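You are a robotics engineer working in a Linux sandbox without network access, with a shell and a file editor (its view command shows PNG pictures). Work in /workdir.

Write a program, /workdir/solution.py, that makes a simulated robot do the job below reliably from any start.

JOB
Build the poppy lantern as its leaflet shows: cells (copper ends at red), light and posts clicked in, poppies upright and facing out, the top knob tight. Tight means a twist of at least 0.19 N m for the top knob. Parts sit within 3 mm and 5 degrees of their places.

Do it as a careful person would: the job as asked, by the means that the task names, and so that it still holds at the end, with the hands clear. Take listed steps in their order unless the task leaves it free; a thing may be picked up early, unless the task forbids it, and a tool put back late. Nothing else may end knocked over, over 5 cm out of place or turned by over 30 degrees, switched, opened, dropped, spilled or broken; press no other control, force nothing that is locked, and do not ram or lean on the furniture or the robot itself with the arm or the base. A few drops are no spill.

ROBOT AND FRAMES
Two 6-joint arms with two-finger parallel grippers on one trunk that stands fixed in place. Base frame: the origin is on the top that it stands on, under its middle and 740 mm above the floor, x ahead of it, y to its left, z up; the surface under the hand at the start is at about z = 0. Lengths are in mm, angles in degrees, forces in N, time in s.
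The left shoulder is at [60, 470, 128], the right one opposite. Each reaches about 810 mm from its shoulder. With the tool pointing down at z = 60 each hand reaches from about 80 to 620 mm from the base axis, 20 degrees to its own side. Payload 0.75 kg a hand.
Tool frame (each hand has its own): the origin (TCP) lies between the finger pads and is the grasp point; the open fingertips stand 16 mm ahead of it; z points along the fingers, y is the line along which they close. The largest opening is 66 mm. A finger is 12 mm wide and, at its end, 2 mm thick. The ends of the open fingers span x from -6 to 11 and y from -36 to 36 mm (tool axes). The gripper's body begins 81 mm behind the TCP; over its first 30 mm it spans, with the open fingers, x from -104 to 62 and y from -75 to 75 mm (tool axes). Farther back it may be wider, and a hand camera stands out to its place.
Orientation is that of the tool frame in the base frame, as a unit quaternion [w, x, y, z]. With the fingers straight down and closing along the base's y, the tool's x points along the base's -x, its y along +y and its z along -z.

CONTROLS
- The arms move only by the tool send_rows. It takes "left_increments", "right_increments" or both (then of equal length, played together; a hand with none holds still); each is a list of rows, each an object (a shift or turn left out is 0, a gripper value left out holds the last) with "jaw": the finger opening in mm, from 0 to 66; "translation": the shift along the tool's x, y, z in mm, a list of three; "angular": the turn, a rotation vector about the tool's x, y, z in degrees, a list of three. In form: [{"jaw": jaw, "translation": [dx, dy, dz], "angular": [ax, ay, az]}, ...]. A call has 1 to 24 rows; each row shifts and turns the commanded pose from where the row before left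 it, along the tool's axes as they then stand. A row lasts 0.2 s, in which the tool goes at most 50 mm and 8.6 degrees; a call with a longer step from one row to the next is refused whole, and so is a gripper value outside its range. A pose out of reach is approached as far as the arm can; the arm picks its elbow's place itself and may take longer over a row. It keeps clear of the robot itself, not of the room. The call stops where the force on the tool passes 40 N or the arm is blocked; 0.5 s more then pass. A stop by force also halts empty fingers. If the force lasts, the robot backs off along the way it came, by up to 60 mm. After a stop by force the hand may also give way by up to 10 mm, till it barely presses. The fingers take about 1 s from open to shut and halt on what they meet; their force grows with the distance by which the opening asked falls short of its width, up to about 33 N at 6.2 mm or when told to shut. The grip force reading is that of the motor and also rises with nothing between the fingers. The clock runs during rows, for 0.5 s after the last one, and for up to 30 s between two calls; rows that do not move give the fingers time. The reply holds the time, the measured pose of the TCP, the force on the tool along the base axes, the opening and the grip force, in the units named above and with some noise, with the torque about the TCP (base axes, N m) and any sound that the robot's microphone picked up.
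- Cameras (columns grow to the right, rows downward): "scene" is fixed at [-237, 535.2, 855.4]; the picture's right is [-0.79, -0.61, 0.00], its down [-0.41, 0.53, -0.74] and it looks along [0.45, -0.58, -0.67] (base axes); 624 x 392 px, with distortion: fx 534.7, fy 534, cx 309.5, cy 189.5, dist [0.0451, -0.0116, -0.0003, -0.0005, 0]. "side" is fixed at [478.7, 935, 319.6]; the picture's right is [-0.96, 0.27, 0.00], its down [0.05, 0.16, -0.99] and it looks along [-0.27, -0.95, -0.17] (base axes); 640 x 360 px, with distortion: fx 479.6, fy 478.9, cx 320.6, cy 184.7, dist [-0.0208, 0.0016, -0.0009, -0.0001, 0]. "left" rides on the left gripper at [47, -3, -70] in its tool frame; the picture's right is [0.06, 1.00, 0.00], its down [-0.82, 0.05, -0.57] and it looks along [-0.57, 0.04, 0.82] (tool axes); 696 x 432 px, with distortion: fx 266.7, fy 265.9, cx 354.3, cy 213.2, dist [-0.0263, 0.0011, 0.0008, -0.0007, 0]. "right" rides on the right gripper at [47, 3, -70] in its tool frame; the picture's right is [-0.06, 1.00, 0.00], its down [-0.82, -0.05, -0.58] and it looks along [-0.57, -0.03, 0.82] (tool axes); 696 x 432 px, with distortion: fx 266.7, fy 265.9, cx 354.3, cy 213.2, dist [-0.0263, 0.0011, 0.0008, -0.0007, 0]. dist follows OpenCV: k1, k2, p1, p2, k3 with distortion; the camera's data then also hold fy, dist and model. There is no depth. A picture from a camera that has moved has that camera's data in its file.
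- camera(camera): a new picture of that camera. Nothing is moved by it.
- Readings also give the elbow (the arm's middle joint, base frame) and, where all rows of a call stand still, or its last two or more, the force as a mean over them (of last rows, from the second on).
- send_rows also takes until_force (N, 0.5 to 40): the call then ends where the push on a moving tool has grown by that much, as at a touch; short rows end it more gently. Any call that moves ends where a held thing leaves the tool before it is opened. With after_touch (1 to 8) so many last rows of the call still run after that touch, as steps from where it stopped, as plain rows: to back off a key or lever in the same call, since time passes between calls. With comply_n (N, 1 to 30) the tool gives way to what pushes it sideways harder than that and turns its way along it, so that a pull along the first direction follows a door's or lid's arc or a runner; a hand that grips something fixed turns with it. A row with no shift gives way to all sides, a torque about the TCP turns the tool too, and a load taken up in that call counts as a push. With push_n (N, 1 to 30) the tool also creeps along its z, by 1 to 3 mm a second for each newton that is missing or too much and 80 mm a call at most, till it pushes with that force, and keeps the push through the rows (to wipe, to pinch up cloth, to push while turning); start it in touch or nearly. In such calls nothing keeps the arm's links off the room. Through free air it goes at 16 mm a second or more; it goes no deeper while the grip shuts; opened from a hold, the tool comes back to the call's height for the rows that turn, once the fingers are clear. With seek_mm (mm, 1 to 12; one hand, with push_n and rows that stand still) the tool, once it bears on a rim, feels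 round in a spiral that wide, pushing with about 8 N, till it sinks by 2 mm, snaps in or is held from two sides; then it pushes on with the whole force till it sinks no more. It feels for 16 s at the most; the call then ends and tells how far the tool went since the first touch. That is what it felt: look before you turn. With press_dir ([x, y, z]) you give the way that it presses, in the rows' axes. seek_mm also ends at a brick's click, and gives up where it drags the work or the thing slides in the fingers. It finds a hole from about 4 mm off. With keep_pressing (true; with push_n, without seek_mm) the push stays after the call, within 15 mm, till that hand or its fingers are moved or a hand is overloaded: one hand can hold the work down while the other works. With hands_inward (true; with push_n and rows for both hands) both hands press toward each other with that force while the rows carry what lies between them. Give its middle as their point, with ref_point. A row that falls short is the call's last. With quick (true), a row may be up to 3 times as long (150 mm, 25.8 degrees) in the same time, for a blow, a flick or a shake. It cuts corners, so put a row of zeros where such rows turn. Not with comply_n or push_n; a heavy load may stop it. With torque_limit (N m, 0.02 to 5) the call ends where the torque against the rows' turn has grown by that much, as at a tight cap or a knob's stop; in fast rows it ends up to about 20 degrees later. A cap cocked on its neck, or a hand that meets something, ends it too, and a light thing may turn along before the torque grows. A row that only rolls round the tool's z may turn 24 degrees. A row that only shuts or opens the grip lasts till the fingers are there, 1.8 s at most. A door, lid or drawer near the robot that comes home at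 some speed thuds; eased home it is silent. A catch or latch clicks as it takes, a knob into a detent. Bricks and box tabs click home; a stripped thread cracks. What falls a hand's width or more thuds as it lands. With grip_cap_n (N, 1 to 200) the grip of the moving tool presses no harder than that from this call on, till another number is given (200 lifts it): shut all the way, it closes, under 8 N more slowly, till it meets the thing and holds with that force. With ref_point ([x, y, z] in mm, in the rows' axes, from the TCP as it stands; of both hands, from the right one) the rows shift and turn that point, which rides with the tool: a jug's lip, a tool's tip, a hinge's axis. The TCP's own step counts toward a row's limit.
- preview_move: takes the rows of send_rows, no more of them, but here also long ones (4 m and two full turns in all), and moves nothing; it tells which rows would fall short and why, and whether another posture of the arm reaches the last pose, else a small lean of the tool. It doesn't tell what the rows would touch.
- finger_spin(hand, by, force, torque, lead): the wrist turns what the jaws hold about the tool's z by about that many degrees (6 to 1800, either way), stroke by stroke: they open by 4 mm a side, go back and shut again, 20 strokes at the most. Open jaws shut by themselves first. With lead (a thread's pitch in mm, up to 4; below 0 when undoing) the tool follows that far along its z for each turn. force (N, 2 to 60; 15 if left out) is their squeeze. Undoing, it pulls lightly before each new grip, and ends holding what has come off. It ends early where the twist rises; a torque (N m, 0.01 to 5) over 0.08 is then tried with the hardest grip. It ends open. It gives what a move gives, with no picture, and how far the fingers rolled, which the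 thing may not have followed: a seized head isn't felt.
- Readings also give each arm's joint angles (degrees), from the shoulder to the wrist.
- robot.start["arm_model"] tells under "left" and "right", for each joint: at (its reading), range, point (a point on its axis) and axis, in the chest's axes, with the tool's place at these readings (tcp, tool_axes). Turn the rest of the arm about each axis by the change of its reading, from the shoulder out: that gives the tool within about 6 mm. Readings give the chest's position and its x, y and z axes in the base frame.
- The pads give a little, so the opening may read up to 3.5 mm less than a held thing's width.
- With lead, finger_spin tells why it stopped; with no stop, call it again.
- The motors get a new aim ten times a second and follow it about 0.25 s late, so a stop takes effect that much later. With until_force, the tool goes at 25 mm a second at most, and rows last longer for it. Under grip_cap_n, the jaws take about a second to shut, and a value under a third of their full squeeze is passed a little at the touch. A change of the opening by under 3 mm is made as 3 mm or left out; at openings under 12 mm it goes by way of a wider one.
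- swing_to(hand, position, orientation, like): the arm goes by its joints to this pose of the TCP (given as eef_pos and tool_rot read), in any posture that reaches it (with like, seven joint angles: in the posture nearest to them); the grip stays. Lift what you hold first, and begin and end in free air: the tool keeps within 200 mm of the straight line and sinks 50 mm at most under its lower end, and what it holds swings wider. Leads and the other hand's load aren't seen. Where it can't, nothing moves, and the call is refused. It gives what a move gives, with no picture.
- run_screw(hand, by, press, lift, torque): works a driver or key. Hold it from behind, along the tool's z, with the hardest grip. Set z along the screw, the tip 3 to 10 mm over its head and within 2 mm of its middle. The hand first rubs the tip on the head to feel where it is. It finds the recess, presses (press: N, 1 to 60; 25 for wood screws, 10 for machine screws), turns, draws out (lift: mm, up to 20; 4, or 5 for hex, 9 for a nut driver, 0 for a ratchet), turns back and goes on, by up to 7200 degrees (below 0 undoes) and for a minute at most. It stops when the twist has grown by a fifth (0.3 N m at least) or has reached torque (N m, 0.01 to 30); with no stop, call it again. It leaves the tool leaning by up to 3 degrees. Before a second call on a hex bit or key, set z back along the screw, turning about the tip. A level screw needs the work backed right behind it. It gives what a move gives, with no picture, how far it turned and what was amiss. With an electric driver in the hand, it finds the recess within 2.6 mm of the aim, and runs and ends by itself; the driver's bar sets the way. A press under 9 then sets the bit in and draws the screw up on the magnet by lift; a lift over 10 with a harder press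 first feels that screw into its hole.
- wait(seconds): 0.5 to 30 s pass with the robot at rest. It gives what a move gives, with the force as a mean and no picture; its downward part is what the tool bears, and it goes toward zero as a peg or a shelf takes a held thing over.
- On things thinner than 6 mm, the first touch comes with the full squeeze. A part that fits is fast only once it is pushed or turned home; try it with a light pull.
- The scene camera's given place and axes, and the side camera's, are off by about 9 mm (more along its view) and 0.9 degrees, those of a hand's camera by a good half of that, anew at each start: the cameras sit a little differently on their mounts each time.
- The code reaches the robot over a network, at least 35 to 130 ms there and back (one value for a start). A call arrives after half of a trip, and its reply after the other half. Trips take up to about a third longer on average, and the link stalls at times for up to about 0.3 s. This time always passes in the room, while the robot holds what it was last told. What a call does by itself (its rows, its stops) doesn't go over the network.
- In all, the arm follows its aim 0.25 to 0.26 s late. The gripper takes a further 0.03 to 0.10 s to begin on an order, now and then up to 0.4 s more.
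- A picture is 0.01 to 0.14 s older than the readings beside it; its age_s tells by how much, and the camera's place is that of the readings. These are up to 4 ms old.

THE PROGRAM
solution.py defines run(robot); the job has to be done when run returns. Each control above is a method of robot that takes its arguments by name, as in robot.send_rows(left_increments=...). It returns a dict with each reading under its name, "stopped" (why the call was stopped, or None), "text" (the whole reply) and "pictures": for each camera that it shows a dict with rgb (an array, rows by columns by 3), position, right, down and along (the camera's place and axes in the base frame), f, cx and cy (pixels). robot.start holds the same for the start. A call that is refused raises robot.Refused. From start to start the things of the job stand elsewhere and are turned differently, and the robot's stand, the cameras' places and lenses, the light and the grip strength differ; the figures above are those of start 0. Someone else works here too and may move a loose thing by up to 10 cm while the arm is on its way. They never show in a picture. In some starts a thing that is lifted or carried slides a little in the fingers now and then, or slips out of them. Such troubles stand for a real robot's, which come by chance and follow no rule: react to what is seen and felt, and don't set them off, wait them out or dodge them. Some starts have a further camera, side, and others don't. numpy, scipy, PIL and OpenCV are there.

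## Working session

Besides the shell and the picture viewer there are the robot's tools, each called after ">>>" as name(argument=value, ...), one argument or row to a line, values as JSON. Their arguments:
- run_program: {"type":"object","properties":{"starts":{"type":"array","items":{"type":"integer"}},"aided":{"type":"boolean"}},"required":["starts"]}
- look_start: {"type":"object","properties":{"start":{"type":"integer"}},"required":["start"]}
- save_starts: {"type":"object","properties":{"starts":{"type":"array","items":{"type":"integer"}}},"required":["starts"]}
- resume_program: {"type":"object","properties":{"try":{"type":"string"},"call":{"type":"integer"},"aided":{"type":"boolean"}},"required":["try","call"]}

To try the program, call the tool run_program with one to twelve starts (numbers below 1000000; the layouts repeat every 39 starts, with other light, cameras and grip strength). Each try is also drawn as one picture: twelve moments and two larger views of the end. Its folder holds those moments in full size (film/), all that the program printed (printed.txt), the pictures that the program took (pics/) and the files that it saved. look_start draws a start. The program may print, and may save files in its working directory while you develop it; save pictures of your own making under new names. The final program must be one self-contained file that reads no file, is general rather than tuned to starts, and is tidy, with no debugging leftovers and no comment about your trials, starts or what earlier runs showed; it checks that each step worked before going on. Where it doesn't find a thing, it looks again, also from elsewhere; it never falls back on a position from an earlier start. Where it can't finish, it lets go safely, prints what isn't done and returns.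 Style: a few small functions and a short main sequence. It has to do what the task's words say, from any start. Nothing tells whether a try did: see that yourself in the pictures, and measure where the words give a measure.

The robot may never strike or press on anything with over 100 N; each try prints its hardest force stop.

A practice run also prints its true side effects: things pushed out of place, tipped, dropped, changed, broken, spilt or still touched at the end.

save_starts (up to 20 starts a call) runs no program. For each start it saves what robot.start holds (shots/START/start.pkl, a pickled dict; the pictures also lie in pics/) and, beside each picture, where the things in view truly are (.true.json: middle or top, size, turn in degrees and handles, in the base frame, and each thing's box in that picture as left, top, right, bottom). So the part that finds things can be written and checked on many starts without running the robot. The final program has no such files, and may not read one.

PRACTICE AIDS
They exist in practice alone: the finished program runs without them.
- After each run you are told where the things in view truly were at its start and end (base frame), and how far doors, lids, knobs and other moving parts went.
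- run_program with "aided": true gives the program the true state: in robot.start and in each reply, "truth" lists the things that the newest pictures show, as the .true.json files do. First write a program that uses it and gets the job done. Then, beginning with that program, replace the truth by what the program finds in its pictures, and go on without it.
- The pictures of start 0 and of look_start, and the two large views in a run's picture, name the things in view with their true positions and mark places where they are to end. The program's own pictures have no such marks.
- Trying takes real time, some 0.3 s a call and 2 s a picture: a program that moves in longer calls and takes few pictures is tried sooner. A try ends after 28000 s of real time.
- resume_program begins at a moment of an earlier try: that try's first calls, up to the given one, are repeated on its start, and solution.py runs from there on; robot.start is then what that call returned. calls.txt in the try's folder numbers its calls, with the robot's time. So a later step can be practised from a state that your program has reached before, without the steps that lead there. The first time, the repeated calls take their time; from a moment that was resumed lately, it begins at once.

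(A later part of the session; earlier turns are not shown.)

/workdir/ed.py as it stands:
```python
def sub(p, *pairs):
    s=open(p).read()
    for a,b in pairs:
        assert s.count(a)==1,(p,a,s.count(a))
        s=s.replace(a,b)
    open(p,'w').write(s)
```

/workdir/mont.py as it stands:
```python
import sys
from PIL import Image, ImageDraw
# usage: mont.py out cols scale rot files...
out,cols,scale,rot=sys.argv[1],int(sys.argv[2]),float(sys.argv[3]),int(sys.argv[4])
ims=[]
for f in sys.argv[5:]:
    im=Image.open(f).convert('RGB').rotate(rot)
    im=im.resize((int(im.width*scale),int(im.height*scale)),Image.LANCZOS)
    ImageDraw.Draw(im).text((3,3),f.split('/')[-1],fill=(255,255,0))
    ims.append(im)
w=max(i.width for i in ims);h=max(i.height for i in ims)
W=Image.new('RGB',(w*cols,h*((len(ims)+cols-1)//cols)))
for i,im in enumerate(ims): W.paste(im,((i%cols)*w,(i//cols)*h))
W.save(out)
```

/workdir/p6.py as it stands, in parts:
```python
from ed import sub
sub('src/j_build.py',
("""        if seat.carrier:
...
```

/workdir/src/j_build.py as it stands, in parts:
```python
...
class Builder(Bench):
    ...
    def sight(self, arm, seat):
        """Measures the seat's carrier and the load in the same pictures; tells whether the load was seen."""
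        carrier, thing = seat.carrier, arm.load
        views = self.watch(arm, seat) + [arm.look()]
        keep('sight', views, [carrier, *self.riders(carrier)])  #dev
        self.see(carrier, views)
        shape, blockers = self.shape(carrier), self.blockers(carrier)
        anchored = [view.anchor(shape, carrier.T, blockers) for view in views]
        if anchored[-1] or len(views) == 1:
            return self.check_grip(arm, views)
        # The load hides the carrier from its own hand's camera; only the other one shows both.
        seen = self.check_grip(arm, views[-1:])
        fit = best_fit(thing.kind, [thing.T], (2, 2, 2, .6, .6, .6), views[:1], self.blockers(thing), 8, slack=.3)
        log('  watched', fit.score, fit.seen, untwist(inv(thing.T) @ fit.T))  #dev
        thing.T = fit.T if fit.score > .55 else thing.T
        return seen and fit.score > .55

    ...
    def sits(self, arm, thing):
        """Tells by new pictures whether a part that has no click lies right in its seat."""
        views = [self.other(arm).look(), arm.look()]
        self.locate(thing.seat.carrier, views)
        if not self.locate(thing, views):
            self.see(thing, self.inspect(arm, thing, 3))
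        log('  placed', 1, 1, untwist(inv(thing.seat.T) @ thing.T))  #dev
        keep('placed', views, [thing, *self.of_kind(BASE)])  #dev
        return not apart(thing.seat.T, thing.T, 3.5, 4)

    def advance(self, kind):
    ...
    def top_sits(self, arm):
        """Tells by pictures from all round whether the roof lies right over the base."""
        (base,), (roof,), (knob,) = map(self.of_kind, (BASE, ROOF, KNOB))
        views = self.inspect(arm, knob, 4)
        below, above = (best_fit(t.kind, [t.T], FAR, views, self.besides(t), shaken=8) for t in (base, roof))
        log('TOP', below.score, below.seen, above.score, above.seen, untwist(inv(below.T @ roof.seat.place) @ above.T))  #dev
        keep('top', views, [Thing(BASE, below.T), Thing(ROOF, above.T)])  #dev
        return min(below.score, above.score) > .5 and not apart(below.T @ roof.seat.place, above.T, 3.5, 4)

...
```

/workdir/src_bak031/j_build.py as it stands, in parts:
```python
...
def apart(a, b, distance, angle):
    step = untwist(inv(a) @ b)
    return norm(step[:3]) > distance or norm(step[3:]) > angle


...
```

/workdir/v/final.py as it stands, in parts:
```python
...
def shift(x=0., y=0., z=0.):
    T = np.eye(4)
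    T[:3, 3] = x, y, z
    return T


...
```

```bash
cd /workdir; cat > /tmp/e.py <<'P'
from ed import sub
sub('src/j_build.py',
("        return not apart(thing.seat.T, thing.T, 3.5, 4)\n", "        top = shift(z=2 * thing.kind.half[2])  # a pane's foot hardly shows between the posts\n        return not apart(thing.seat.T @ top, thing.T @ top, 3.5, 4)\n"),
("min(below.score, above.score) > .5 and", "min(below.score, above.score) > .45 and"))
P
python /tmp/e.py; sed -n '/call 68/,/call 164/p' runs/053_start156/printed.txt | grep -v "settle" | cut -c1-150
```

```text
PICK cell right lean 0.83 True call 68
 CALL 71 preview_move None
 locate cell 0.77 83.98 [-0.24 -0.47 1.96 0.02 -1.42 -0.47]
 facing 0.75
 locate cell 0.75 149.37 [0.09 0.1 0.14 0.01 -0.27 -0.02]
 down [-0.2 -0.09 0.01] [-0.22 0.9 -0.43] F [-0.4 0.9 5.8] w 25.2 0.1
 shut [-0.27 0.06 0.01] [-0.53 0.7 -0.82] F [0.5 -1.3 4.2] w 12.9 33.0
 up [0.02 0.2 0. ] [-1.31 0.12 0.31] F [0.1 2.1 -9.1] w 12.9 33.3
 grip 0.75 70.85 [0.02 0.21 -0.12 -0.05 -0.2 -0.53]
 fine 0.76 71.87 [0.03 0.2 -0.11 -0.03 -0.24 -0.78]
 facing 0.0
PLACE lean 6.93 True call 79
 locate base 0.68 628.12 [-0.19 0.21 -0.15 -0.2 0.09 0.13]
 anchor left 0.64 402.43 [-0.28 0.46 -0.11 -0.08 0.14 0.06]
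 anchor right 0.74 225.76 [0.18 -0.41 0.25 0.06 -0.01 -0.06]
 grip 0.72 116.49 [-0.12 -0.15 -0.93 -0.08 -1.84 0.53]
 fine 0.72 116.48 [-0.13 -0.23 -0.98 -0.1 -1.85 0.56]
 facing 0.08
 hook 1.28 -0.98 [-0.14 0.21 -0.19] [-0.65 -0.95 8.24] F [-2.6 -7.2 0.9] w 12.9 33.0
 hook 2.01 -3.69 [-0.21 0.31 -0.03] [-0.32 1.35 6.54] F [-3.2 -10.7 -1.1] w 12.9 32.8
 hook -0.29 -3.69 [-0.21 0.31 -0.03] [-0.32 1.35 6.54] F [-3.2 -10.7 -1.1] w 12.9 32.8
 z 7 [-0.37 0.32 -0.03] [-0.67 -2.38 5.84] F [-2.4 -8.2 4.3] w 12.9 32.5
 z 4 [-0.37 0.32 -0.03] [-0.27 -2.29 4.64] F [-1.1 -3.4 8.9] w 12.9 32.8
 z 1 [-0.37 0.32 -0.03] [-0.27 -2.39 3.64] F [-0.5 -4.1 14.6] w 12.9 33.6
 z -2 [-0.37 0.32 -0.03] [-0.27 -2.39 3.64] F [-1.6 -2.7 21.3] w 12.9 33.0
 z -5 [-0.14 0.21 -0.19] [-0.27 -2.39 3.63] F [-2.8 -6.2 26.3] w 12.9 33.1
 z -8 [-0.06 0.12 -0.19] [-0.27 -2.39 3.62] F [-3.3 -7.2 32.3] w 12.9 33.3
BLOCKED
PLACE lean 5.0 True call 104
 locate base 0.69 650.7 [0.02 0.05 0.01 0.14 0.02 0.06]
 anchor left 0.65 420.77 [-0.21 0.29 -0.14 -0.05 0.15 0.12]
 anchor right 0.75 229.92 [0.16 -0.32 0.23 -0.02 -0.05 -0.11]
 grip 0.73 112.31 [0.12 0.01 0.32 -0.11 0.68 0.28]
 fine 0.73 112.29 [0.1 0. 0.31 -0.13 0.73 0.16]
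 facing 0.08
 hook 1.77 -1.47 [-0.17 0.28 0.01] [-0.13 -0.87 8.36] F [-3.5 -9.1 1.9] w 12.9 33.7
 hook 1.88 -4.04 [-0.33 0.29 0.01] [0.1 1.12 7.26] F [-3.9 -10.6 0.3] w 12.9 33.3
 hook -0.12 -4.04 [-0.33 0.29 0.01] [0.1 1.12 7.26] F [-3.9 -10.6 0.3] w 12.9 33.3
 z 7 [-0.42 0.21 0.01] [-0.49 -3.16 6.37] F [-1.1 -4.3 4.3] w 12.9 33.4
 z 4 [-0.42 0.21 -0.07] [-0.39 -3.06 4.97] F [-1.4 -4.9 7.9] w 12.9 32.5
 z 1 [-0.5 0.29 -0.08] [-0.09 -2.87 4.07] F [-0.6 -3.8 15.5] w 12.9 32.5
 z -2 [-0.42 0.21 -0.07] [-0.09 -2.87 4.06] F [-0.5 -3.9 21.9] w 12.9 32.4
 z -5 [-0.26 0.19 -0.15] [-0.09 -2.87 4.06] F [-1.9 -7.2 27. ] w 12.9 33.2
 z -8 [-0.1 0.18 -0.15] [0.01 -2.77 4.05] F [-2.9 -8.9 33.1] w 12.9 33.0
BLOCKED
PLACE lean 5.73 True call 125
 locate base 0.71 623.55 [-0.58 -0.39 0.21 0.07 -0.08 -0.29]
 anchor left 0.7 394.76 [-0.19 0.47 0.12 -0.06 0.02 0.13]
 anchor right 0.74 228.88 [0.18 -0.43 -0.1 -0.07 0.09 -0.15]
 grip 0.73 110.4 [0.21 0.02 0.42 -0.11 1.48 0.28]
 fine 0.73 109.38 [0.19 0.02 0.41 -0.12 1.52 0.15]
 facing 0.22
 hook 2.39 -2 [-0.21 0.3 -0.01] [-0.2 -0.92 8.2 ] F [-2.6 -7.5 2.4] w 12.9 33.0
 hook 1.93 -4.63 [-0.7 0.33 -0.1 ] [-0.29 -0.52 6.72] F [-4.2 -13.5 0.1] w 12.9 32.9
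 hook 1.55 -6.88 [-0.92 0.6 -0.12] [0.21 -0.02 6.13] F [-4.9 -15.8 1.1] w 12.9 33.1
 z 7 [-1.01 0.52 -0.11] [-0.56 -6.59 5.63] F [-3.3 -11.8 6. ] w 12.9 33.5
 z 4 [-1.01 0.52 -0.11] [-0.46 -6.29 4.73] F [-3.1 -12. 11.6] w 12.9 33.2
 z 1 [-1.01 0.52 -0.11] [-0.46 -6.19 4.73] F [-2.9 -10.5 17.9] w 12.9 33.4
 z -2 [-1.01 0.52 -0.11] [-0.46 -6.19 4.63] F [-2.2 -10.5 23.8] w 12.9 33.3
 z -5 [-1.01 0.52 -0.11] [-0.36 -6.1 4.63] F [-3.7 -12.1 31. ] w 12.9 33.0
BLOCKED
PLACE lean 0.41 False call 149
 grip 0.74 70.46 [0.17 0.11 0.81 -0.05 1.55 -0.24]
 fine 0.74 70.46 [0.18 0.1 0.8 -0.03 1.59 -0.28]
 facing 0.0
 z 7 [0.04 -0.05 -0.09] [-0.3 0.62 8.3 ] F [0.4 1.1 3.7] w 12.9 32.9
 z 4 [0.04 -0.05 -0.09] [-0.2 0.61 4.5 ] F [0.8 0.9 4.4] w 12.9 33.2
 z 1 [0.04 -0.05 -0.09] [-0.41 0.31 2.2 ] F [0.8 2.4 5. ] w 12.9 32.9
 z -2 [0.05 0.12 -0.09] [-0.82 -0.18 -0.59] F [1.4 1.9 5. ] w 12.9 33.2
 z -5 [0.21 -0.05 -0.09] [-0.51 0.61 -2.01] F [3.5 5.3 9. ] w 12.9 33.0
 z -8 [0.21 -0.05 -0.09] [-0.4 0.91 -2.11] F [1.1 3.3 12.7] w 12.9 32.5
 open [0.37 0.11 -0.17] [-0.81 0.92 -1.61] F [-1.9 -4.4 -1.2] w 24.8 0.1
PICK cell left lean 0.0 True call 164
```

```bash
cd /workdir; python final.py /workdir/solution.py; python -c "import solution"; python -m pyflakes solution.py 2>&1 | head; grep -n "log(\|keep(\|#dev\|pickle" solution.py; awk 'length > 120' solution.py | wc -l; wc -l solution.py; cp solution.py final_v2.py; cp -r src src_bak054
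```

```text
1843 lines; long: []
never read: ['_', '__init__', 'run']
dev words: []
python3.13: No module named pyflakes
647:        return np.log(cv2.GaussianBlur(self.rgb.astype(np.float32), (0, 0), .7) + 4)
0
1843 solution.py
```

>>> run_program(
  starts=[217,219,220,221,222,223,224,225],
)

```text
start 217: the program ran to its end; ended at 1686 s after 895 calls; force stops 0; side effects: none; picture: runs/054_start217/film.png
truly, at the start (base frame, mm): lantern base middle [262.0, -126.0, 21.0], turned 80.0 degrees; poppy pane middle [154.0, 36.0, 52.0], turned -79.0 degrees; poppy pane middle [189.0, 43.0, 52.0], turned -79.0 degrees; poppy pane middle [229.0, 50.0, 52.0], turned -79.0 degrees; poppy pane middle [265.0, 57.0, 52.0], turned -79.0 degrees; top frame middle [451.0, -316.0, 24.0], turned -94.0 degrees; lantern roof middle [435.0, -159.0, 19.0], turned 87.0 degrees; lantern cell middle [180.0, -268.0, 7.0], turned 1.0 degrees; lantern cell middle [302.0, -316.0, 17.0], turned -98.0 degrees; light stick middle [294.0, -368.0, 16.0], turned 136.0 degrees; grooved post middle [352.0, -299.0, 65.0], turned -98.0 degrees; grooved post middle [347.0, -337.0, 65.0], turned -98.0 degrees; grooved post middle [342.0, -376.0, 65.0], turned -98.0 degrees; grooved post middle [337.0, -415.0, 65.0], turned -98.0 degrees; top knob middle [472.0, 39.0, 15.0], turned -78.0 degrees; spacer sleeve middle [410.0, 406.0, 26.0], turned 90.0 degrees
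truly, at the end (base frame, mm): lantern base middle [261.0, -127.0, 21.0], turned 80.0 degrees; poppy pane middle [216.0, -118.0, 74.0], turned -100.0 degrees; poppy pane middle [253.0, -171.0, 74.0], turned -10.0 degrees; poppy pane middle [270.0, -81.0, 74.0], turned 170.0 degrees; poppy pane middle [307.0, -134.0, 74.0], turned 80.0 degrees; top frame middle [261.0, -126.0, 146.0], turned -101.0 degrees; lantern roof middle [261.0, -126.0, 145.0], turned 79.0 degrees; lantern cell middle [236.0, -122.0, 37.0], turned 79.0 degrees; lantern cell middle [287.0, -131.0, 37.0], turned 80.0 degrees; light stick middle [262.0, -127.0, 52.0], turned 171.0 degrees; grooved post middle [299.0, -180.0, 73.0], turned -10.0 degrees; grooved post middle [315.0, -89.0, 73.0], turned -10.0 degrees; grooved post middle [208.0, -164.0, 73.0], turned -10.0 degrees; grooved post middle [224.0, -73.0, 73.0], turned -10.0 degrees; top knob middle [261.0, -126.0, 178.0], turned -119.0 degrees; motor driver middle [326.0, 365.0, 22.0], turned -90.0 degrees
Setback: the base hung on to the roof.
Done: the lantern is built.

start 219: the program ran to its end; ended at 1838 s after 926 calls; force stops 0; side effects: none; picture: runs/054_start219/film.png
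truly, at the start (base frame, mm): lantern base middle [292.0, -24.0, 21.0], turned -94.0 degrees; poppy pane middle [158.0, 131.0, 52.0], turned -84.0 degrees; poppy pane middle [194.0, 135.0, 52.0], turned -84.0 degrees; poppy pane middle [234.0, 139.0, 52.0], turned -84.0 degrees; poppy pane middle [270.0, 143.0, 52.0], turned -84.0 degrees; top frame middle [411.0, -261.0, 24.0], turned -92.0 degrees; lantern roof middle [441.0, -60.0, 19.0], turned -93.0 degrees; lantern cell middle [138.0, -115.0, 7.0], turned -170.0 degrees; lantern cell middle [255.0, -181.0, 17.0], turned -95.0 degrees; light stick middle [159.0, 8.0, 10.0], turned -74.0 degrees; grooved post middle [305.0, -162.0, 65.0], turned -95.0 degrees; grooved post middle [301.0, -201.0, 65.0], turned -95.0 degrees; grooved post middle [297.0, -240.0, 65.0], turned -95.0 degrees; grooved post middle [294.0, -279.0, 65.0], turned -95.0 degrees; top knob middle [404.0, 79.0, 15.0], turned -175.0 degrees; panel rack middle [214.0, 137.0, 10.0], turned -84.0 degrees
truly, at the end (base frame, mm): lantern base middle [292.0, -23.0, 21.0], turned -95.0 degrees; poppy pane middle [288.0, -68.0, 74.0], turned -5.0 degrees; poppy pane middle [247.0, -18.0, 74.0], turned -95.0 degrees; poppy pane middle [337.0, -27.0, 74.0], turned 85.0 degrees; poppy pane middle [297.0, 23.0, 74.0], turned 175.0 degrees; top frame middle [292.0, -23.0, 146.0], turned -5.0 degrees; lantern roof middle [293.0, -23.0, 145.0], turned -96.0 degrees; lantern cell middle [318.0, -25.0, 38.0], turned -96.0 degrees; lantern cell middle [266.0, -21.0, 37.0], turned -95.0 degrees; light stick middle [292.0, -23.0, 52.0], turned 173.0 degrees; grooved post middle [333.0, -73.0, 73.0], turned -95.0 degrees; grooved post middle [242.0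, -65.0, 73.0], turned -96.0 degrees; grooved post middle [342.0, 19.0, 73.0], turned 84.0 degrees; grooved post middle [250.0, 27.0, 73.0], turned -96.0 degrees; top knob middle [292.0, -23.0, 178.0], turned -87.0 degrees; motor driver middle [326.0, 385.0, 22.0], turned -90.0 degrees
Setback: the top frame is not where it was.
Done: the lantern is built.

start 220: the program ran to its end; ended at 1523 s after 805 calls; force stops 0; side effects: none; picture: runs/054_start220/film.png
truly, at the start (base frame, mm): lantern base middle [185.0, -42.0, 21.0], turned 91.0 degrees; poppy pane middle [172.0, 157.0, 52.0], turned -123.0 degrees; poppy pane middle [202.0, 137.0, 52.0], turned -123.0 degrees; poppy pane middle [236.0, 115.0, 52.0], turned -123.0 degrees; poppy pane middle [267.0, 95.0, 52.0], turned -123.0 degrees; top frame middle [401.0, -238.0, 24.0], turned -92.0 degrees; lantern roof middle [350.0, -65.0, 19.0], turned -90.0 degrees; lantern cell middle [133.0, -186.0, 7.0], turned -68.0 degrees; lantern cell middle [258.0, -194.0, 17.0], turned -94.0 degrees; light stick middle [234.0, -309.0, 14.0], turned -128.0 degrees; grooved post middle [307.0, -174.0, 65.0], turned -94.0 degrees; grooved post middle [304.0, -213.0, 65.0], turned -94.0 degrees; grooved post middle [302.0, -251.0, 65.0], turned -94.0 degrees; grooved post middle [299.0, -290.0, 65.0], turned -94.0 degrees; top knob middle [350.0, 52.0, 15.0], turned -63.0 degrees; spacer sleeve middle [360.0, 454.0, 26.0], turned 90.0 degrees
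truly, at the end (base frame, mm): lantern base middle [184.0, -44.0, 21.0], turned 91.0 degrees; poppy pane middle [183.0, 3.0, 74.0], turned -179.0 degrees; poppy pane middle [230.0, -42.0, 74.0], turned 91.0 degrees; poppy pane middle [186.0, -89.0, 74.0], turned 1.0 degrees; poppy pane middle [139.0, -44.0, 74.0], turned -89.0 degrees; top frame middle [184.0, -43.0, 146.0], turned -89.0 degrees; lantern roof middle [184.0, -43.0, 145.0], turned -89.0 degrees; lantern cell middle [158.0, -44.0, 37.0], turned 90.0 degrees; lantern cell middle [210.0, -43.0, 37.0], turned 91.0 degrees; light stick middle [184.0, -44.0, 52.0], turned -1.0 degrees; grooved post middle [229.0, 3.0, 73.0], turned -88.0 degrees; grooved post middle [231.0, -88.0, 73.0], turned -88.0 degrees; grooved post middle [139.0, -91.0, 73.0], turned -88.0 degrees; grooved post middle [137.0, 1.0, 73.0], turned -89.0 degrees; top knob middle [184.0, -43.0, 178.0], turned -60.0 degrees; motor driver middle [276.0, 385.0, 22.0], turned -90.0 degrees
Done: the lantern is built.

start 221: the program ran to its end; ended at 1743 s after 893 calls; force stops 0; side effects: none; picture: runs/054_start221/film.png
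truly, at the start (base frame, mm): lantern base middle [252.0, -85.0, 21.0], turned 180.0 degrees; poppy pane middle [169.0, 121.0, 52.0], turned -111.0 degrees; poppy pane middle [202.0, 108.0, 52.0], turned -111.0 degrees; poppy pane middle [240.0, 94.0, 52.0], turned -111.0 degrees; poppy pane middle [274.0, 81.0, 52.0], turned -111.0 degrees; top frame middle [436.0, -299.0, 24.0], turned -99.0 degrees; lantern roof middle [442.0, -13.0, 19.0], turned -80.0 degrees; lantern cell middle [127.0, -160.0, 7.0], turned 125.0 degrees; lantern cell middle [365.0, -169.0, 7.0], turned 2.0 degrees; light stick middle [197.0, -278.0, 14.0], turned -97.0 degrees; grooved post middle [303.0, -226.0, 65.0], turned -77.0 degrees; grooved post middle [312.0, -264.0, 65.0], turned -77.0 degrees; grooved post middle [321.0, -302.0, 65.0], turned -77.0 degrees; grooved post middle [330.0, -340.0, 65.0], turned -77.0 degrees; top knob middle [416.0, 163.0, 15.0], turned -51.0 degrees; spacer sleeve middle [410.0, 456.0, 26.0], turned 90.0 degrees
truly, at the end (base frame, mm): lantern base middle [252.0, -84.0, 21.0], turned 179.0 degrees; poppy pane middle [253.0, -38.0, 74.0], turned 179.0 degrees; poppy pane middle [298.0, -85.0, 74.0], turned 89.0 degrees; poppy pane middle [252.0, -130.0, 74.0], turned -1.0 degrees; poppy pane middle [207.0, -83.0, 74.0], turned -91.0 degrees; top frame middle [252.0, -84.0, 146.0], turned -91.0 degrees; lantern roof middle [252.0, -84.0, 145.0], turned -92.0 degrees; lantern cell middle [252.0, -110.0, 38.0], turned 179.0 degrees; lantern cell middle [252.0, -58.0, 37.0], turned 179.0 degrees; light stick middle [252.0, -84.0, 52.0], turned -179.0 degrees; grooved post middle [299.0, -39.0, 73.0], turned -1.0 degrees; grooved post middle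 [297.0, -131.0, 73.0], turned -90.0 degrees; grooved post middle [207.0, -38.0, 73.0], turned -1.0 degrees; grooved post middle [205.0, -130.0, 73.0], turned -90.0 degrees; top knob middle [252.0, -84.0, 178.0], turned 163.0 degrees; motor driver middle [326.0, 415.0, 22.0], turned -90.0 degrees
Setback: the knob is not where it was.
Done: the lantern is built.

start 222: the program ran to its end; ended at 1678 s after 855 calls; force stops 0; side effects: none; picture: runs/054_start222/film.png
truly, at the start (base frame, mm): lantern base middle [298.0, -69.0, 21.0], turned -87.0 degrees; poppy pane middle [205.0, 87.0, 52.0], turned -79.0 degrees; poppy pane middle [240.0, 93.0, 52.0], turned -79.0 degrees; poppy pane middle [280.0, 101.0, 52.0], turned -79.0 degrees; poppy pane middle [316.0, 108.0, 52.0], turned -79.0 degrees; top frame middle [490.0, -398.0, 24.0], turned -8.0 degrees; lantern roof middle [452.0, -141.0, 19.0], turned -91.0 degrees; lantern cell middle [78.0, -147.0, 7.0], turned -8.0 degrees; lantern cell middle [305.0, -188.0, 11.0], turned 109.0 degrees; light stick middle [123.0, -228.0, 10.0], turned 112.0 degrees; grooved post middle [339.0, -217.0, 65.0], turned -88.0 degrees; grooved post middle [341.0, -256.0, 65.0], turned -88.0 degrees; grooved post middle [343.0, -295.0, 65.0], turned -88.0 degrees; grooved post middle [344.0, -334.0, 65.0], turned -88.0 degrees; top knob middle [488.0, 89.0, 15.0], turned -167.0 degrees; panel rack middle [260.0, 97.0, 10.0], turned -79.0 degrees
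truly, at the end (base frame, mm): lantern base middle [295.0, -69.0, 21.0], turned -87.0 degrees; poppy pane middle [293.0, -22.0, 74.0], turned -177.0 degrees; poppy pane middle [297.0, -114.0, 74.0], turned 3.0 degrees; poppy pane middle [341.0, -66.0, 74.0], turned 93.0 degrees; poppy pane middle [249.0, -70.0, 74.0], turned -87.0 degrees; top frame middle [295.0, -68.0, 146.0], turned 2.0 degrees; lantern roof middle [295.0, -68.0, 145.0], turned -89.0 degrees; lantern cell middle [269.0, -70.0, 37.0], turned -87.0 degrees; lantern cell middle [321.0, -67.0, 38.0], turned -88.0 degrees; light stick middle [295.0, -68.0, 52.0], turned -178.0 degrees; grooved post middle [343.0, -113.0, 73.0], turned 3.0 degrees; grooved post middle [339.0, -21.0, 73.0], turned -87.0 degrees; grooved post middle [251.0, -117.0, 73.0], turned 3.0 degrees; grooved post middle [247.0, -25.0, 73.0], turned -88.0 degrees; top knob middle [295.0, -68.0, 178.0], turned 165.0 degrees; motor driver middle [326.0, 415.0, 22.0], turned -90.0 degrees
Setback: the roof is not where it was.
Done: the lantern is built.

start 223: the program ran to its end; ended at 2359 s after 1020 calls; force stops 0; side effects: none; picture: runs/054_start223/film.png
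truly, at the start (base frame, mm): lantern base middle [179.0, -71.0, 21.0], turned -7.0 degrees; poppy pane middle [196.0, 99.0, 52.0], turned -80.0 degrees; poppy pane middle [232.0, 105.0, 52.0], turned -80.0 degrees; poppy pane middle [272.0, 112.0, 52.0], turned -80.0 degrees; poppy pane middle [307.0, 118.0, 52.0], turned -80.0 degrees; top frame middle [428.0, -249.0, 24.0], turned -87.0 degrees; lantern roof middle [360.0, -95.0, 19.0], turned -102.0 degrees; lantern cell middle [156.0, -188.0, 7.0], turned 149.0 degrees; lantern cell middle [272.0, -246.0, 17.0], turned -87.0 degrees; light stick middle [424.0, -380.0, 10.0], turned -123.0 degrees; grooved post middle [318.0, -220.0, 65.0], turned -87.0 degrees; grooved post middle [320.0, -259.0, 65.0], turned -87.0 degrees; grooved post middle [322.0, -298.0, 65.0], turned -87.0 degrees; grooved post middle [324.0, -337.0, 65.0], turned -87.0 degrees; top knob middle [458.0, 29.0, 15.0], turned 142.0 degrees; panel rack middle [252.0, 108.0, 10.0], turned -80.0 degrees
truly, at the end (base frame, mm): lantern base middle [178.0, -71.0, 21.0], turned -6.0 degrees; poppy pane middle [173.0, -116.0, 74.0], turned -6.0 degrees; poppy pane middle [224.0, -76.0, 74.0], turned 83.0 degrees; poppy pane middle [128.0, 65.0, 2.0], turned -110.0 degrees; poppy pane middle [133.0, -67.0, 74.0], turned -96.0 degrees; top frame middle [456.0, -319.0, 24.0], turned -87.0 degrees; lantern roof middle [360.0, -95.0, 19.0], turned -102.0 degrees; lantern cell middle [181.0, -45.0, 37.0], turned -6.0 degrees; lantern cell middle [175.0, -97.0, 37.0], turned -6.0 degrees; grooved post middle [229.0, -31.0, 73.0], turned -7.0 degrees; grooved post middle [219.0, -122.0, 73.0], turned -96.0 degrees; grooved post middle [127.0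, -112.0, 73.0], turned -97.0 degrees; grooved post middle [138.0, -20.0, 73.0], turned -7.0 degrees; top knob middle [458.0, 29.0, 15.0], turned 142.0 degrees; panel rack middle [252.0, 109.0, 10.0], turned -80.0 degrees; motor driver middle [280.0, 295.0, 22.0], turned -90.0 degrees
Setback: the left arm could not follow.
Setback: the fingers missed the pane.
Setback: the fingers missed the pane.
Setback: the pane is not where it was.
Setback: a pane was not found.
Setback: a pane was not found.
Setback: the fingers missed the pane.
Setback: the fingers missed the pane.
Setback: the fingers missed the pane.
Setback: the fingers missed the pane.
Giving up: too many tries have failed.
Not done: 1 pane not fitted, 1 top frame not fitted, 1 roof not fitted, 1 knob not fitted, knob not tight.

start 224: the program ran to its end; ended at 1550 s after 809 calls; force stops 0; side effects: none; picture: runs/054_start224/film.png
truly, at the start (base frame, mm): lantern base middle [301.0, -76.0, 21.0], turned 0.0 degrees; poppy pane middle [196.0, 119.0, 52.0], turned -92.0 degrees; poppy pane middle [232.0, 117.0, 52.0], turned -92.0 degrees; poppy pane middle [273.0, 116.0, 52.0], turned -92.0 degrees; poppy pane middle [309.0, 115.0, 52.0], turned -92.0 degrees; top frame middle [450.0, -270.0, 24.0], turned -90.0 degrees; lantern roof middle [452.0, -113.0, 19.0], turned -89.0 degrees; lantern cell middle [108.0, -221.0, 7.0], turned -23.0 degrees; lantern cell middle [294.0, -207.0, 12.0], turned 95.0 degrees; light stick middle [96.0, -80.0, 10.0], turned -159.0 degrees; grooved post middle [334.0, -226.0, 65.0], turned -81.0 degrees; grooved post middle [340.0, -265.0, 65.0], turned -81.0 degrees; grooved post middle [346.0, -303.0, 65.0], turned -81.0 degrees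; grooved post middle [353.0, -341.0, 65.0], turned -81.0 degrees; top knob middle [427.0, 34.0, 15.0], turned -164.0 degrees; panel rack middle [253.0, 117.0, 10.0], turned -92.0 degrees
truly, at the end (base frame, mm): lantern base middle [300.0, -77.0, 21.0], turned 0.0 degrees; poppy pane middle [300.0, -31.0, 74.0], turned -180.0 degrees; poppy pane middle [300.0, -123.0, 74.0], turned 0.0 degrees; poppy pane middle [254.0, -76.0, 74.0], turned -90.0 degrees; poppy pane middle [347.0, -77.0, 74.0], turned 90.0 degrees; top frame middle [300.0, -76.0, 146.0], turned -90.0 degrees; lantern roof middle [300.0, -76.0, 145.0], turned -91.0 degrees; lantern cell middle [301.0, -103.0, 37.0], turned 0.0 degrees; lantern cell middle [300.0, -51.0, 37.0], turned 0.0 degrees; light stick middle [300.0, -76.0, 52.0], turned -179.0 degrees; grooved post middle [346.0, -30.0, 73.0], turned 0.0 degrees; grooved post middle [347.0, -122.0, 73.0], turned 0.0 degrees; grooved post middle [255.0, -123.0, 73.0], turned -90.0 degrees; grooved post middle [254.0, -31.0, 73.0], turned -1.0 degrees; top knob middle [300.0, -76.0, 178.0], turned 164.0 degrees; motor driver middle [326.0, 415.0, 22.0], turned -90.0 degrees
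Done: the lantern is built.

start 225: the program ran to its end; ended at 1464 s after 789 calls; force stops 0; side effects: none; picture: runs/054_start225/film.png
truly, at the start (base frame, mm): lantern base middle [284.0, -83.0, 21.0], turned -88.0 degrees; poppy pane middle [165.0, 50.0, 52.0], turned -62.0 degrees; poppy pane middle [197.0, 67.0, 52.0], turned -62.0 degrees; poppy pane middle [233.0, 86.0, 52.0], turned -62.0 degrees; poppy pane middle [265.0, 103.0, 52.0], turned -62.0 degrees; top frame middle [422.0, -248.0, 24.0], turned 87.0 degrees; lantern roof middle [433.0, -92.0, 19.0], turned -96.0 degrees; lantern cell middle [135.0, -242.0, 7.0], turned 38.0 degrees; lantern cell middle [252.0, -211.0, 13.0], turned 79.0 degrees; light stick middle [215.0, -356.0, 16.0], turned -90.0 degrees; grooved post middle [294.0, -222.0, 65.0], turned -80.0 degrees; grooved post middle [301.0, -261.0, 65.0], turned -80.0 degrees; grooved post middle [309.0, -299.0, 65.0], turned -80.0 degrees; grooved post middle [316.0, -337.0, 65.0], turned -80.0 degrees; top knob middle [380.0, 16.0, 15.0], turned 50.0 degrees; spacer sleeve middle [410.0, 456.0, 26.0], turned 90.0 degrees
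truly, at the end (base frame, mm): lantern base middle [284.0, -82.0, 21.0], turned -88.0 degrees; poppy pane middle [283.0, -35.0, 74.0], turned -178.0 degrees; poppy pane middle [330.0, -80.0, 74.0], turned 92.0 degrees; poppy pane middle [286.0, -127.0, 74.0], turned 2.0 degrees; poppy pane middle [239.0, -83.0, 74.0], turned -88.0 degrees; top frame middle [284.0, -82.0, 146.0], turned 91.0 degrees; lantern roof middle [284.0, -81.0, 145.0], turned -89.0 degrees; lantern cell middle [310.0, -81.0, 37.0], turned -88.0 degrees; light stick middle [284.0, -82.0, 52.0], turned -176.0 degrees; grooved post middle [332.0, -126.0, 73.0], turned 2.0 degrees; grooved post middle [329.0, -34.0, 73.0], turned -88.0 degrees; grooved post middle [240.0, -129.0, 73.0], turned -88.0 degrees; grooved post middle [237.0, -37.0, 73.0], turned 1.0 degrees; top knob middle [284.0, -82.0, 178.0], turned 31.0 degrees; motor driver middle [326.0, 375.0, 22.0], turned -90.0 degrees; motor driver middle [326.0, 415.0, 22.0], turned -90.0 degrees
Done: the lantern is built.
```

```bash
cd /workdir; ls runs/054_start223/ runs/054_start223/film; ls runs/054_start223/pics | wc -l; head -5 runs/054_start223/calls.txt | cut -c1-200; grep -n -i "stop\|short\|block\|thud" runs/054_start223/calls.txt | cut -c1-260 | head -40
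```

```text
runs/054_start223/:
calls.txt
film
film.png
pics
printed.txt
solution.py

runs/054_start223/film:
00_0s.png
01_48s.png
02_100s.png
03_209s.png
04_328s.png
05_549s.png
06_844s.png
07_1041s.png
08_1284s.png
09_1587s.png
10_1957s.png
11_2359s.png
410
1 0.8 s swing_to
2 2.1 s send_rows
3 2.9 s swing_to
4 6.9 s send_rows
5 8.0 s send_rows
```

View /workdir/runs/054_start223/film.png

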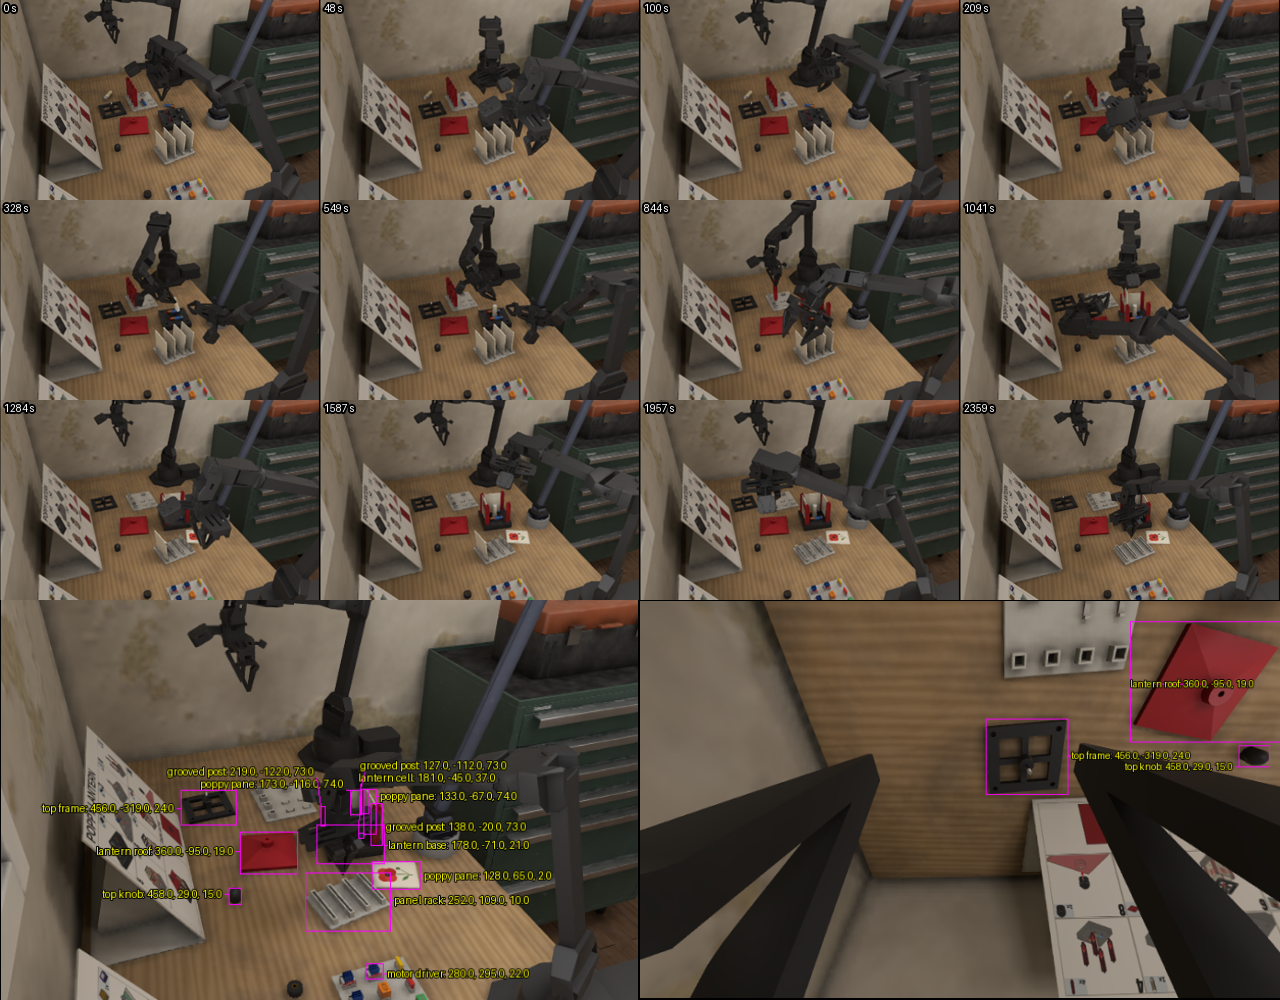

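```bash
cd /workdir; awk '$2>1000 && $2<1300' runs/054_start223/calls.txt | tr '\n' ';' | sed 's/ s send_rows/r/g; s/ s camera/C/g; s/ s preview_move/P/g; s/ s swing_to/S/g; s/ s wait/W/g'; echo; ls runs/054_start223/pics | grep png | sed -n '95,150p' | tr '\n' ' '; cat runs/054_start223/pics/$(ls runs/054_start223/pics | grep json | sed -n 100p) | cut -c1-600
```

```text
431 1001.0r;432 1001.0C;433 1007.5r;434 1010.0r;435 1010.0P;436 1016.9r;437 1017.6r;438 1017.7C;439 1017.7C;440 1023.3r;441 1025.9r;442 1028.4r;443 1031.0r;444 1032.1r;445 1033.3r;446 1034.4r;447 1035.6r;448 1036.8r;449 1037.9r;450 1039.5r;451 1041.0r;452 1042.6r;453 1044.2r;454 1045.7r;455 1047.3r;456 1048.8r;457 1050.4r;458 1051.6r;459 1052.7r;460 1053.9r;461 1055.0r;462 1056.2r;463 1058.6r;464 1061.3r;465 1061.4C;466 1061.5C;467 1065.4r;468 1069.4r;469 1074.8r;470 1076.8r;471 1076.8P;472 1076.9C;473 1078.9r;474 1081.5r;475 1084.0r;476 1084.1C;477 1086.3r;478 1088.3r;479 1090.2r;480 1092.8r;481 1092.8C;482 1096.9r;483 1097.0P;484 1102.5r;485 1104.7r;486 1104.8C;487 1104.8C;488 1110.7r;489 1113.2r;490 1115.8r;491 1118.3r;492 1121.0r;493 1123.5r;494 1124.7r;495 1125.9r;496 1127.0r;497 1128.2r;498 1129.3r;499 1130.5r;500 1132.1r;501 1133.6r;502 1135.2r;503 1136.7r;504 1138.3r;505 1139.8r;506 1141.5r;507 1143.1r;508 1144.2r;509 1145.4r;510 1146.5r;511 1150.5r;512 1151.9r;513 1151.9P;514 1155.6r;515 1155.7C;516 1155.7C;517 1161.6r;518 1164.1r;519 1166.7r;520 1169.2r;521 1171.8r;522 1174.3r;523 1175.5r;524 1176.7r;525 1177.8r;526 1179.0r;527 1180.1r;528 1181.4r;529 1182.9r;530 1184.5r;531 1186.1r;532 1187.6r;533 1189.2r;534 1190.7r;535 1192.3r;536 1193.9r;537 1195.0r;538 1196.2r;539 1197.4r;540 1201.4r;541 1202.9r;542 1203.0P;543 1206.2r;544 1206.3C;545 1206.3C;546 1212.0r;547 1214.7r;548 1217.4r;549 1220.0r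;550 1222.5r;551 1225.1r;552 1226.2r;553 1227.4r;554 1228.5r;555 1229.7r;556 1230.9r;557 1232.0r;558 1233.6r;559 1235.2r;560 1236.7r;561 1238.3r;562 1239.8r;563 1241.4r;564 1242.9r;565 1244.5r;566 1245.7r;567 1247.0r;568 1250.8r;569 1255.7r;570 1255.8P;571 1259.8r;572 1259.8C;573 1259.8C;574 1265.0r;575 1267.2r;576 1268.8W;577 1270.2r;578 1271.7W;579 1273.7r;580 1275.0r;581 1275.8S;582 1279.6r;583 1284.0r;584 1285.2r;585 1286.4r;586 1290.2r;587 1290.2C;588 1293.5r;589 1293.5C;590 1297.3r;591 1297.3C;592 1299.3r;593 1299.4C;
402_left.png 403_right.png 426_right.png 430_right.png 435_right.png 439_left.png 440_right.png 467_left.png 468_right.png 475_right.png 478_right.png 483_right.png 489_left.png 490_right.png 517_left.png 518_right.png 524_left.png 528_left.png 533_left.png 539_right.png 540_left.png 569_right.png 570_left.png 598_right.png 599_left.png 627_right.png 628_left.png 643_right.png 645_right.png 647_right.png 649_right.png 651_right.png 654_right.png 660_left.png 662_left.png 666_left.png 671_left.png 676_right.png 679_right.png 693_right.png 695_right.png 698_right.png 700_right.png 702_right.png 706_right.png 711_left.png 713_left.png 717_left.png 721_left.png 727_right.png 730_right.png 744_right.png 746_right.png 748_right.png 750_right.png 752_right.png {"position": [273.2, 77.1, 251.7], "right": [-0.3841, 0.6326, -0.6724], "down": [0.9218, 0.2226, -0.3173], "along": [-0.051, -0.7418, -0.6687], "f": 266.7, "cx": 354.3, "cy": 213.2, "fy": 265.9, "dist": [-0.0263, 0.0011, 0.0008, -0.0007, 0], "model": "radial", "age_s": 0.12}
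```

```bash
cd /workdir; p=runs/054_start223/pics; python mont.py v/a.png 2 1 0 $p/539_right.png $p/540_left.png $p/569_right.png $p/570_left.png $p/598_right.png $p/599_left.png $p/627_right.png $p/628_left.png
```

```text
(no output)
```

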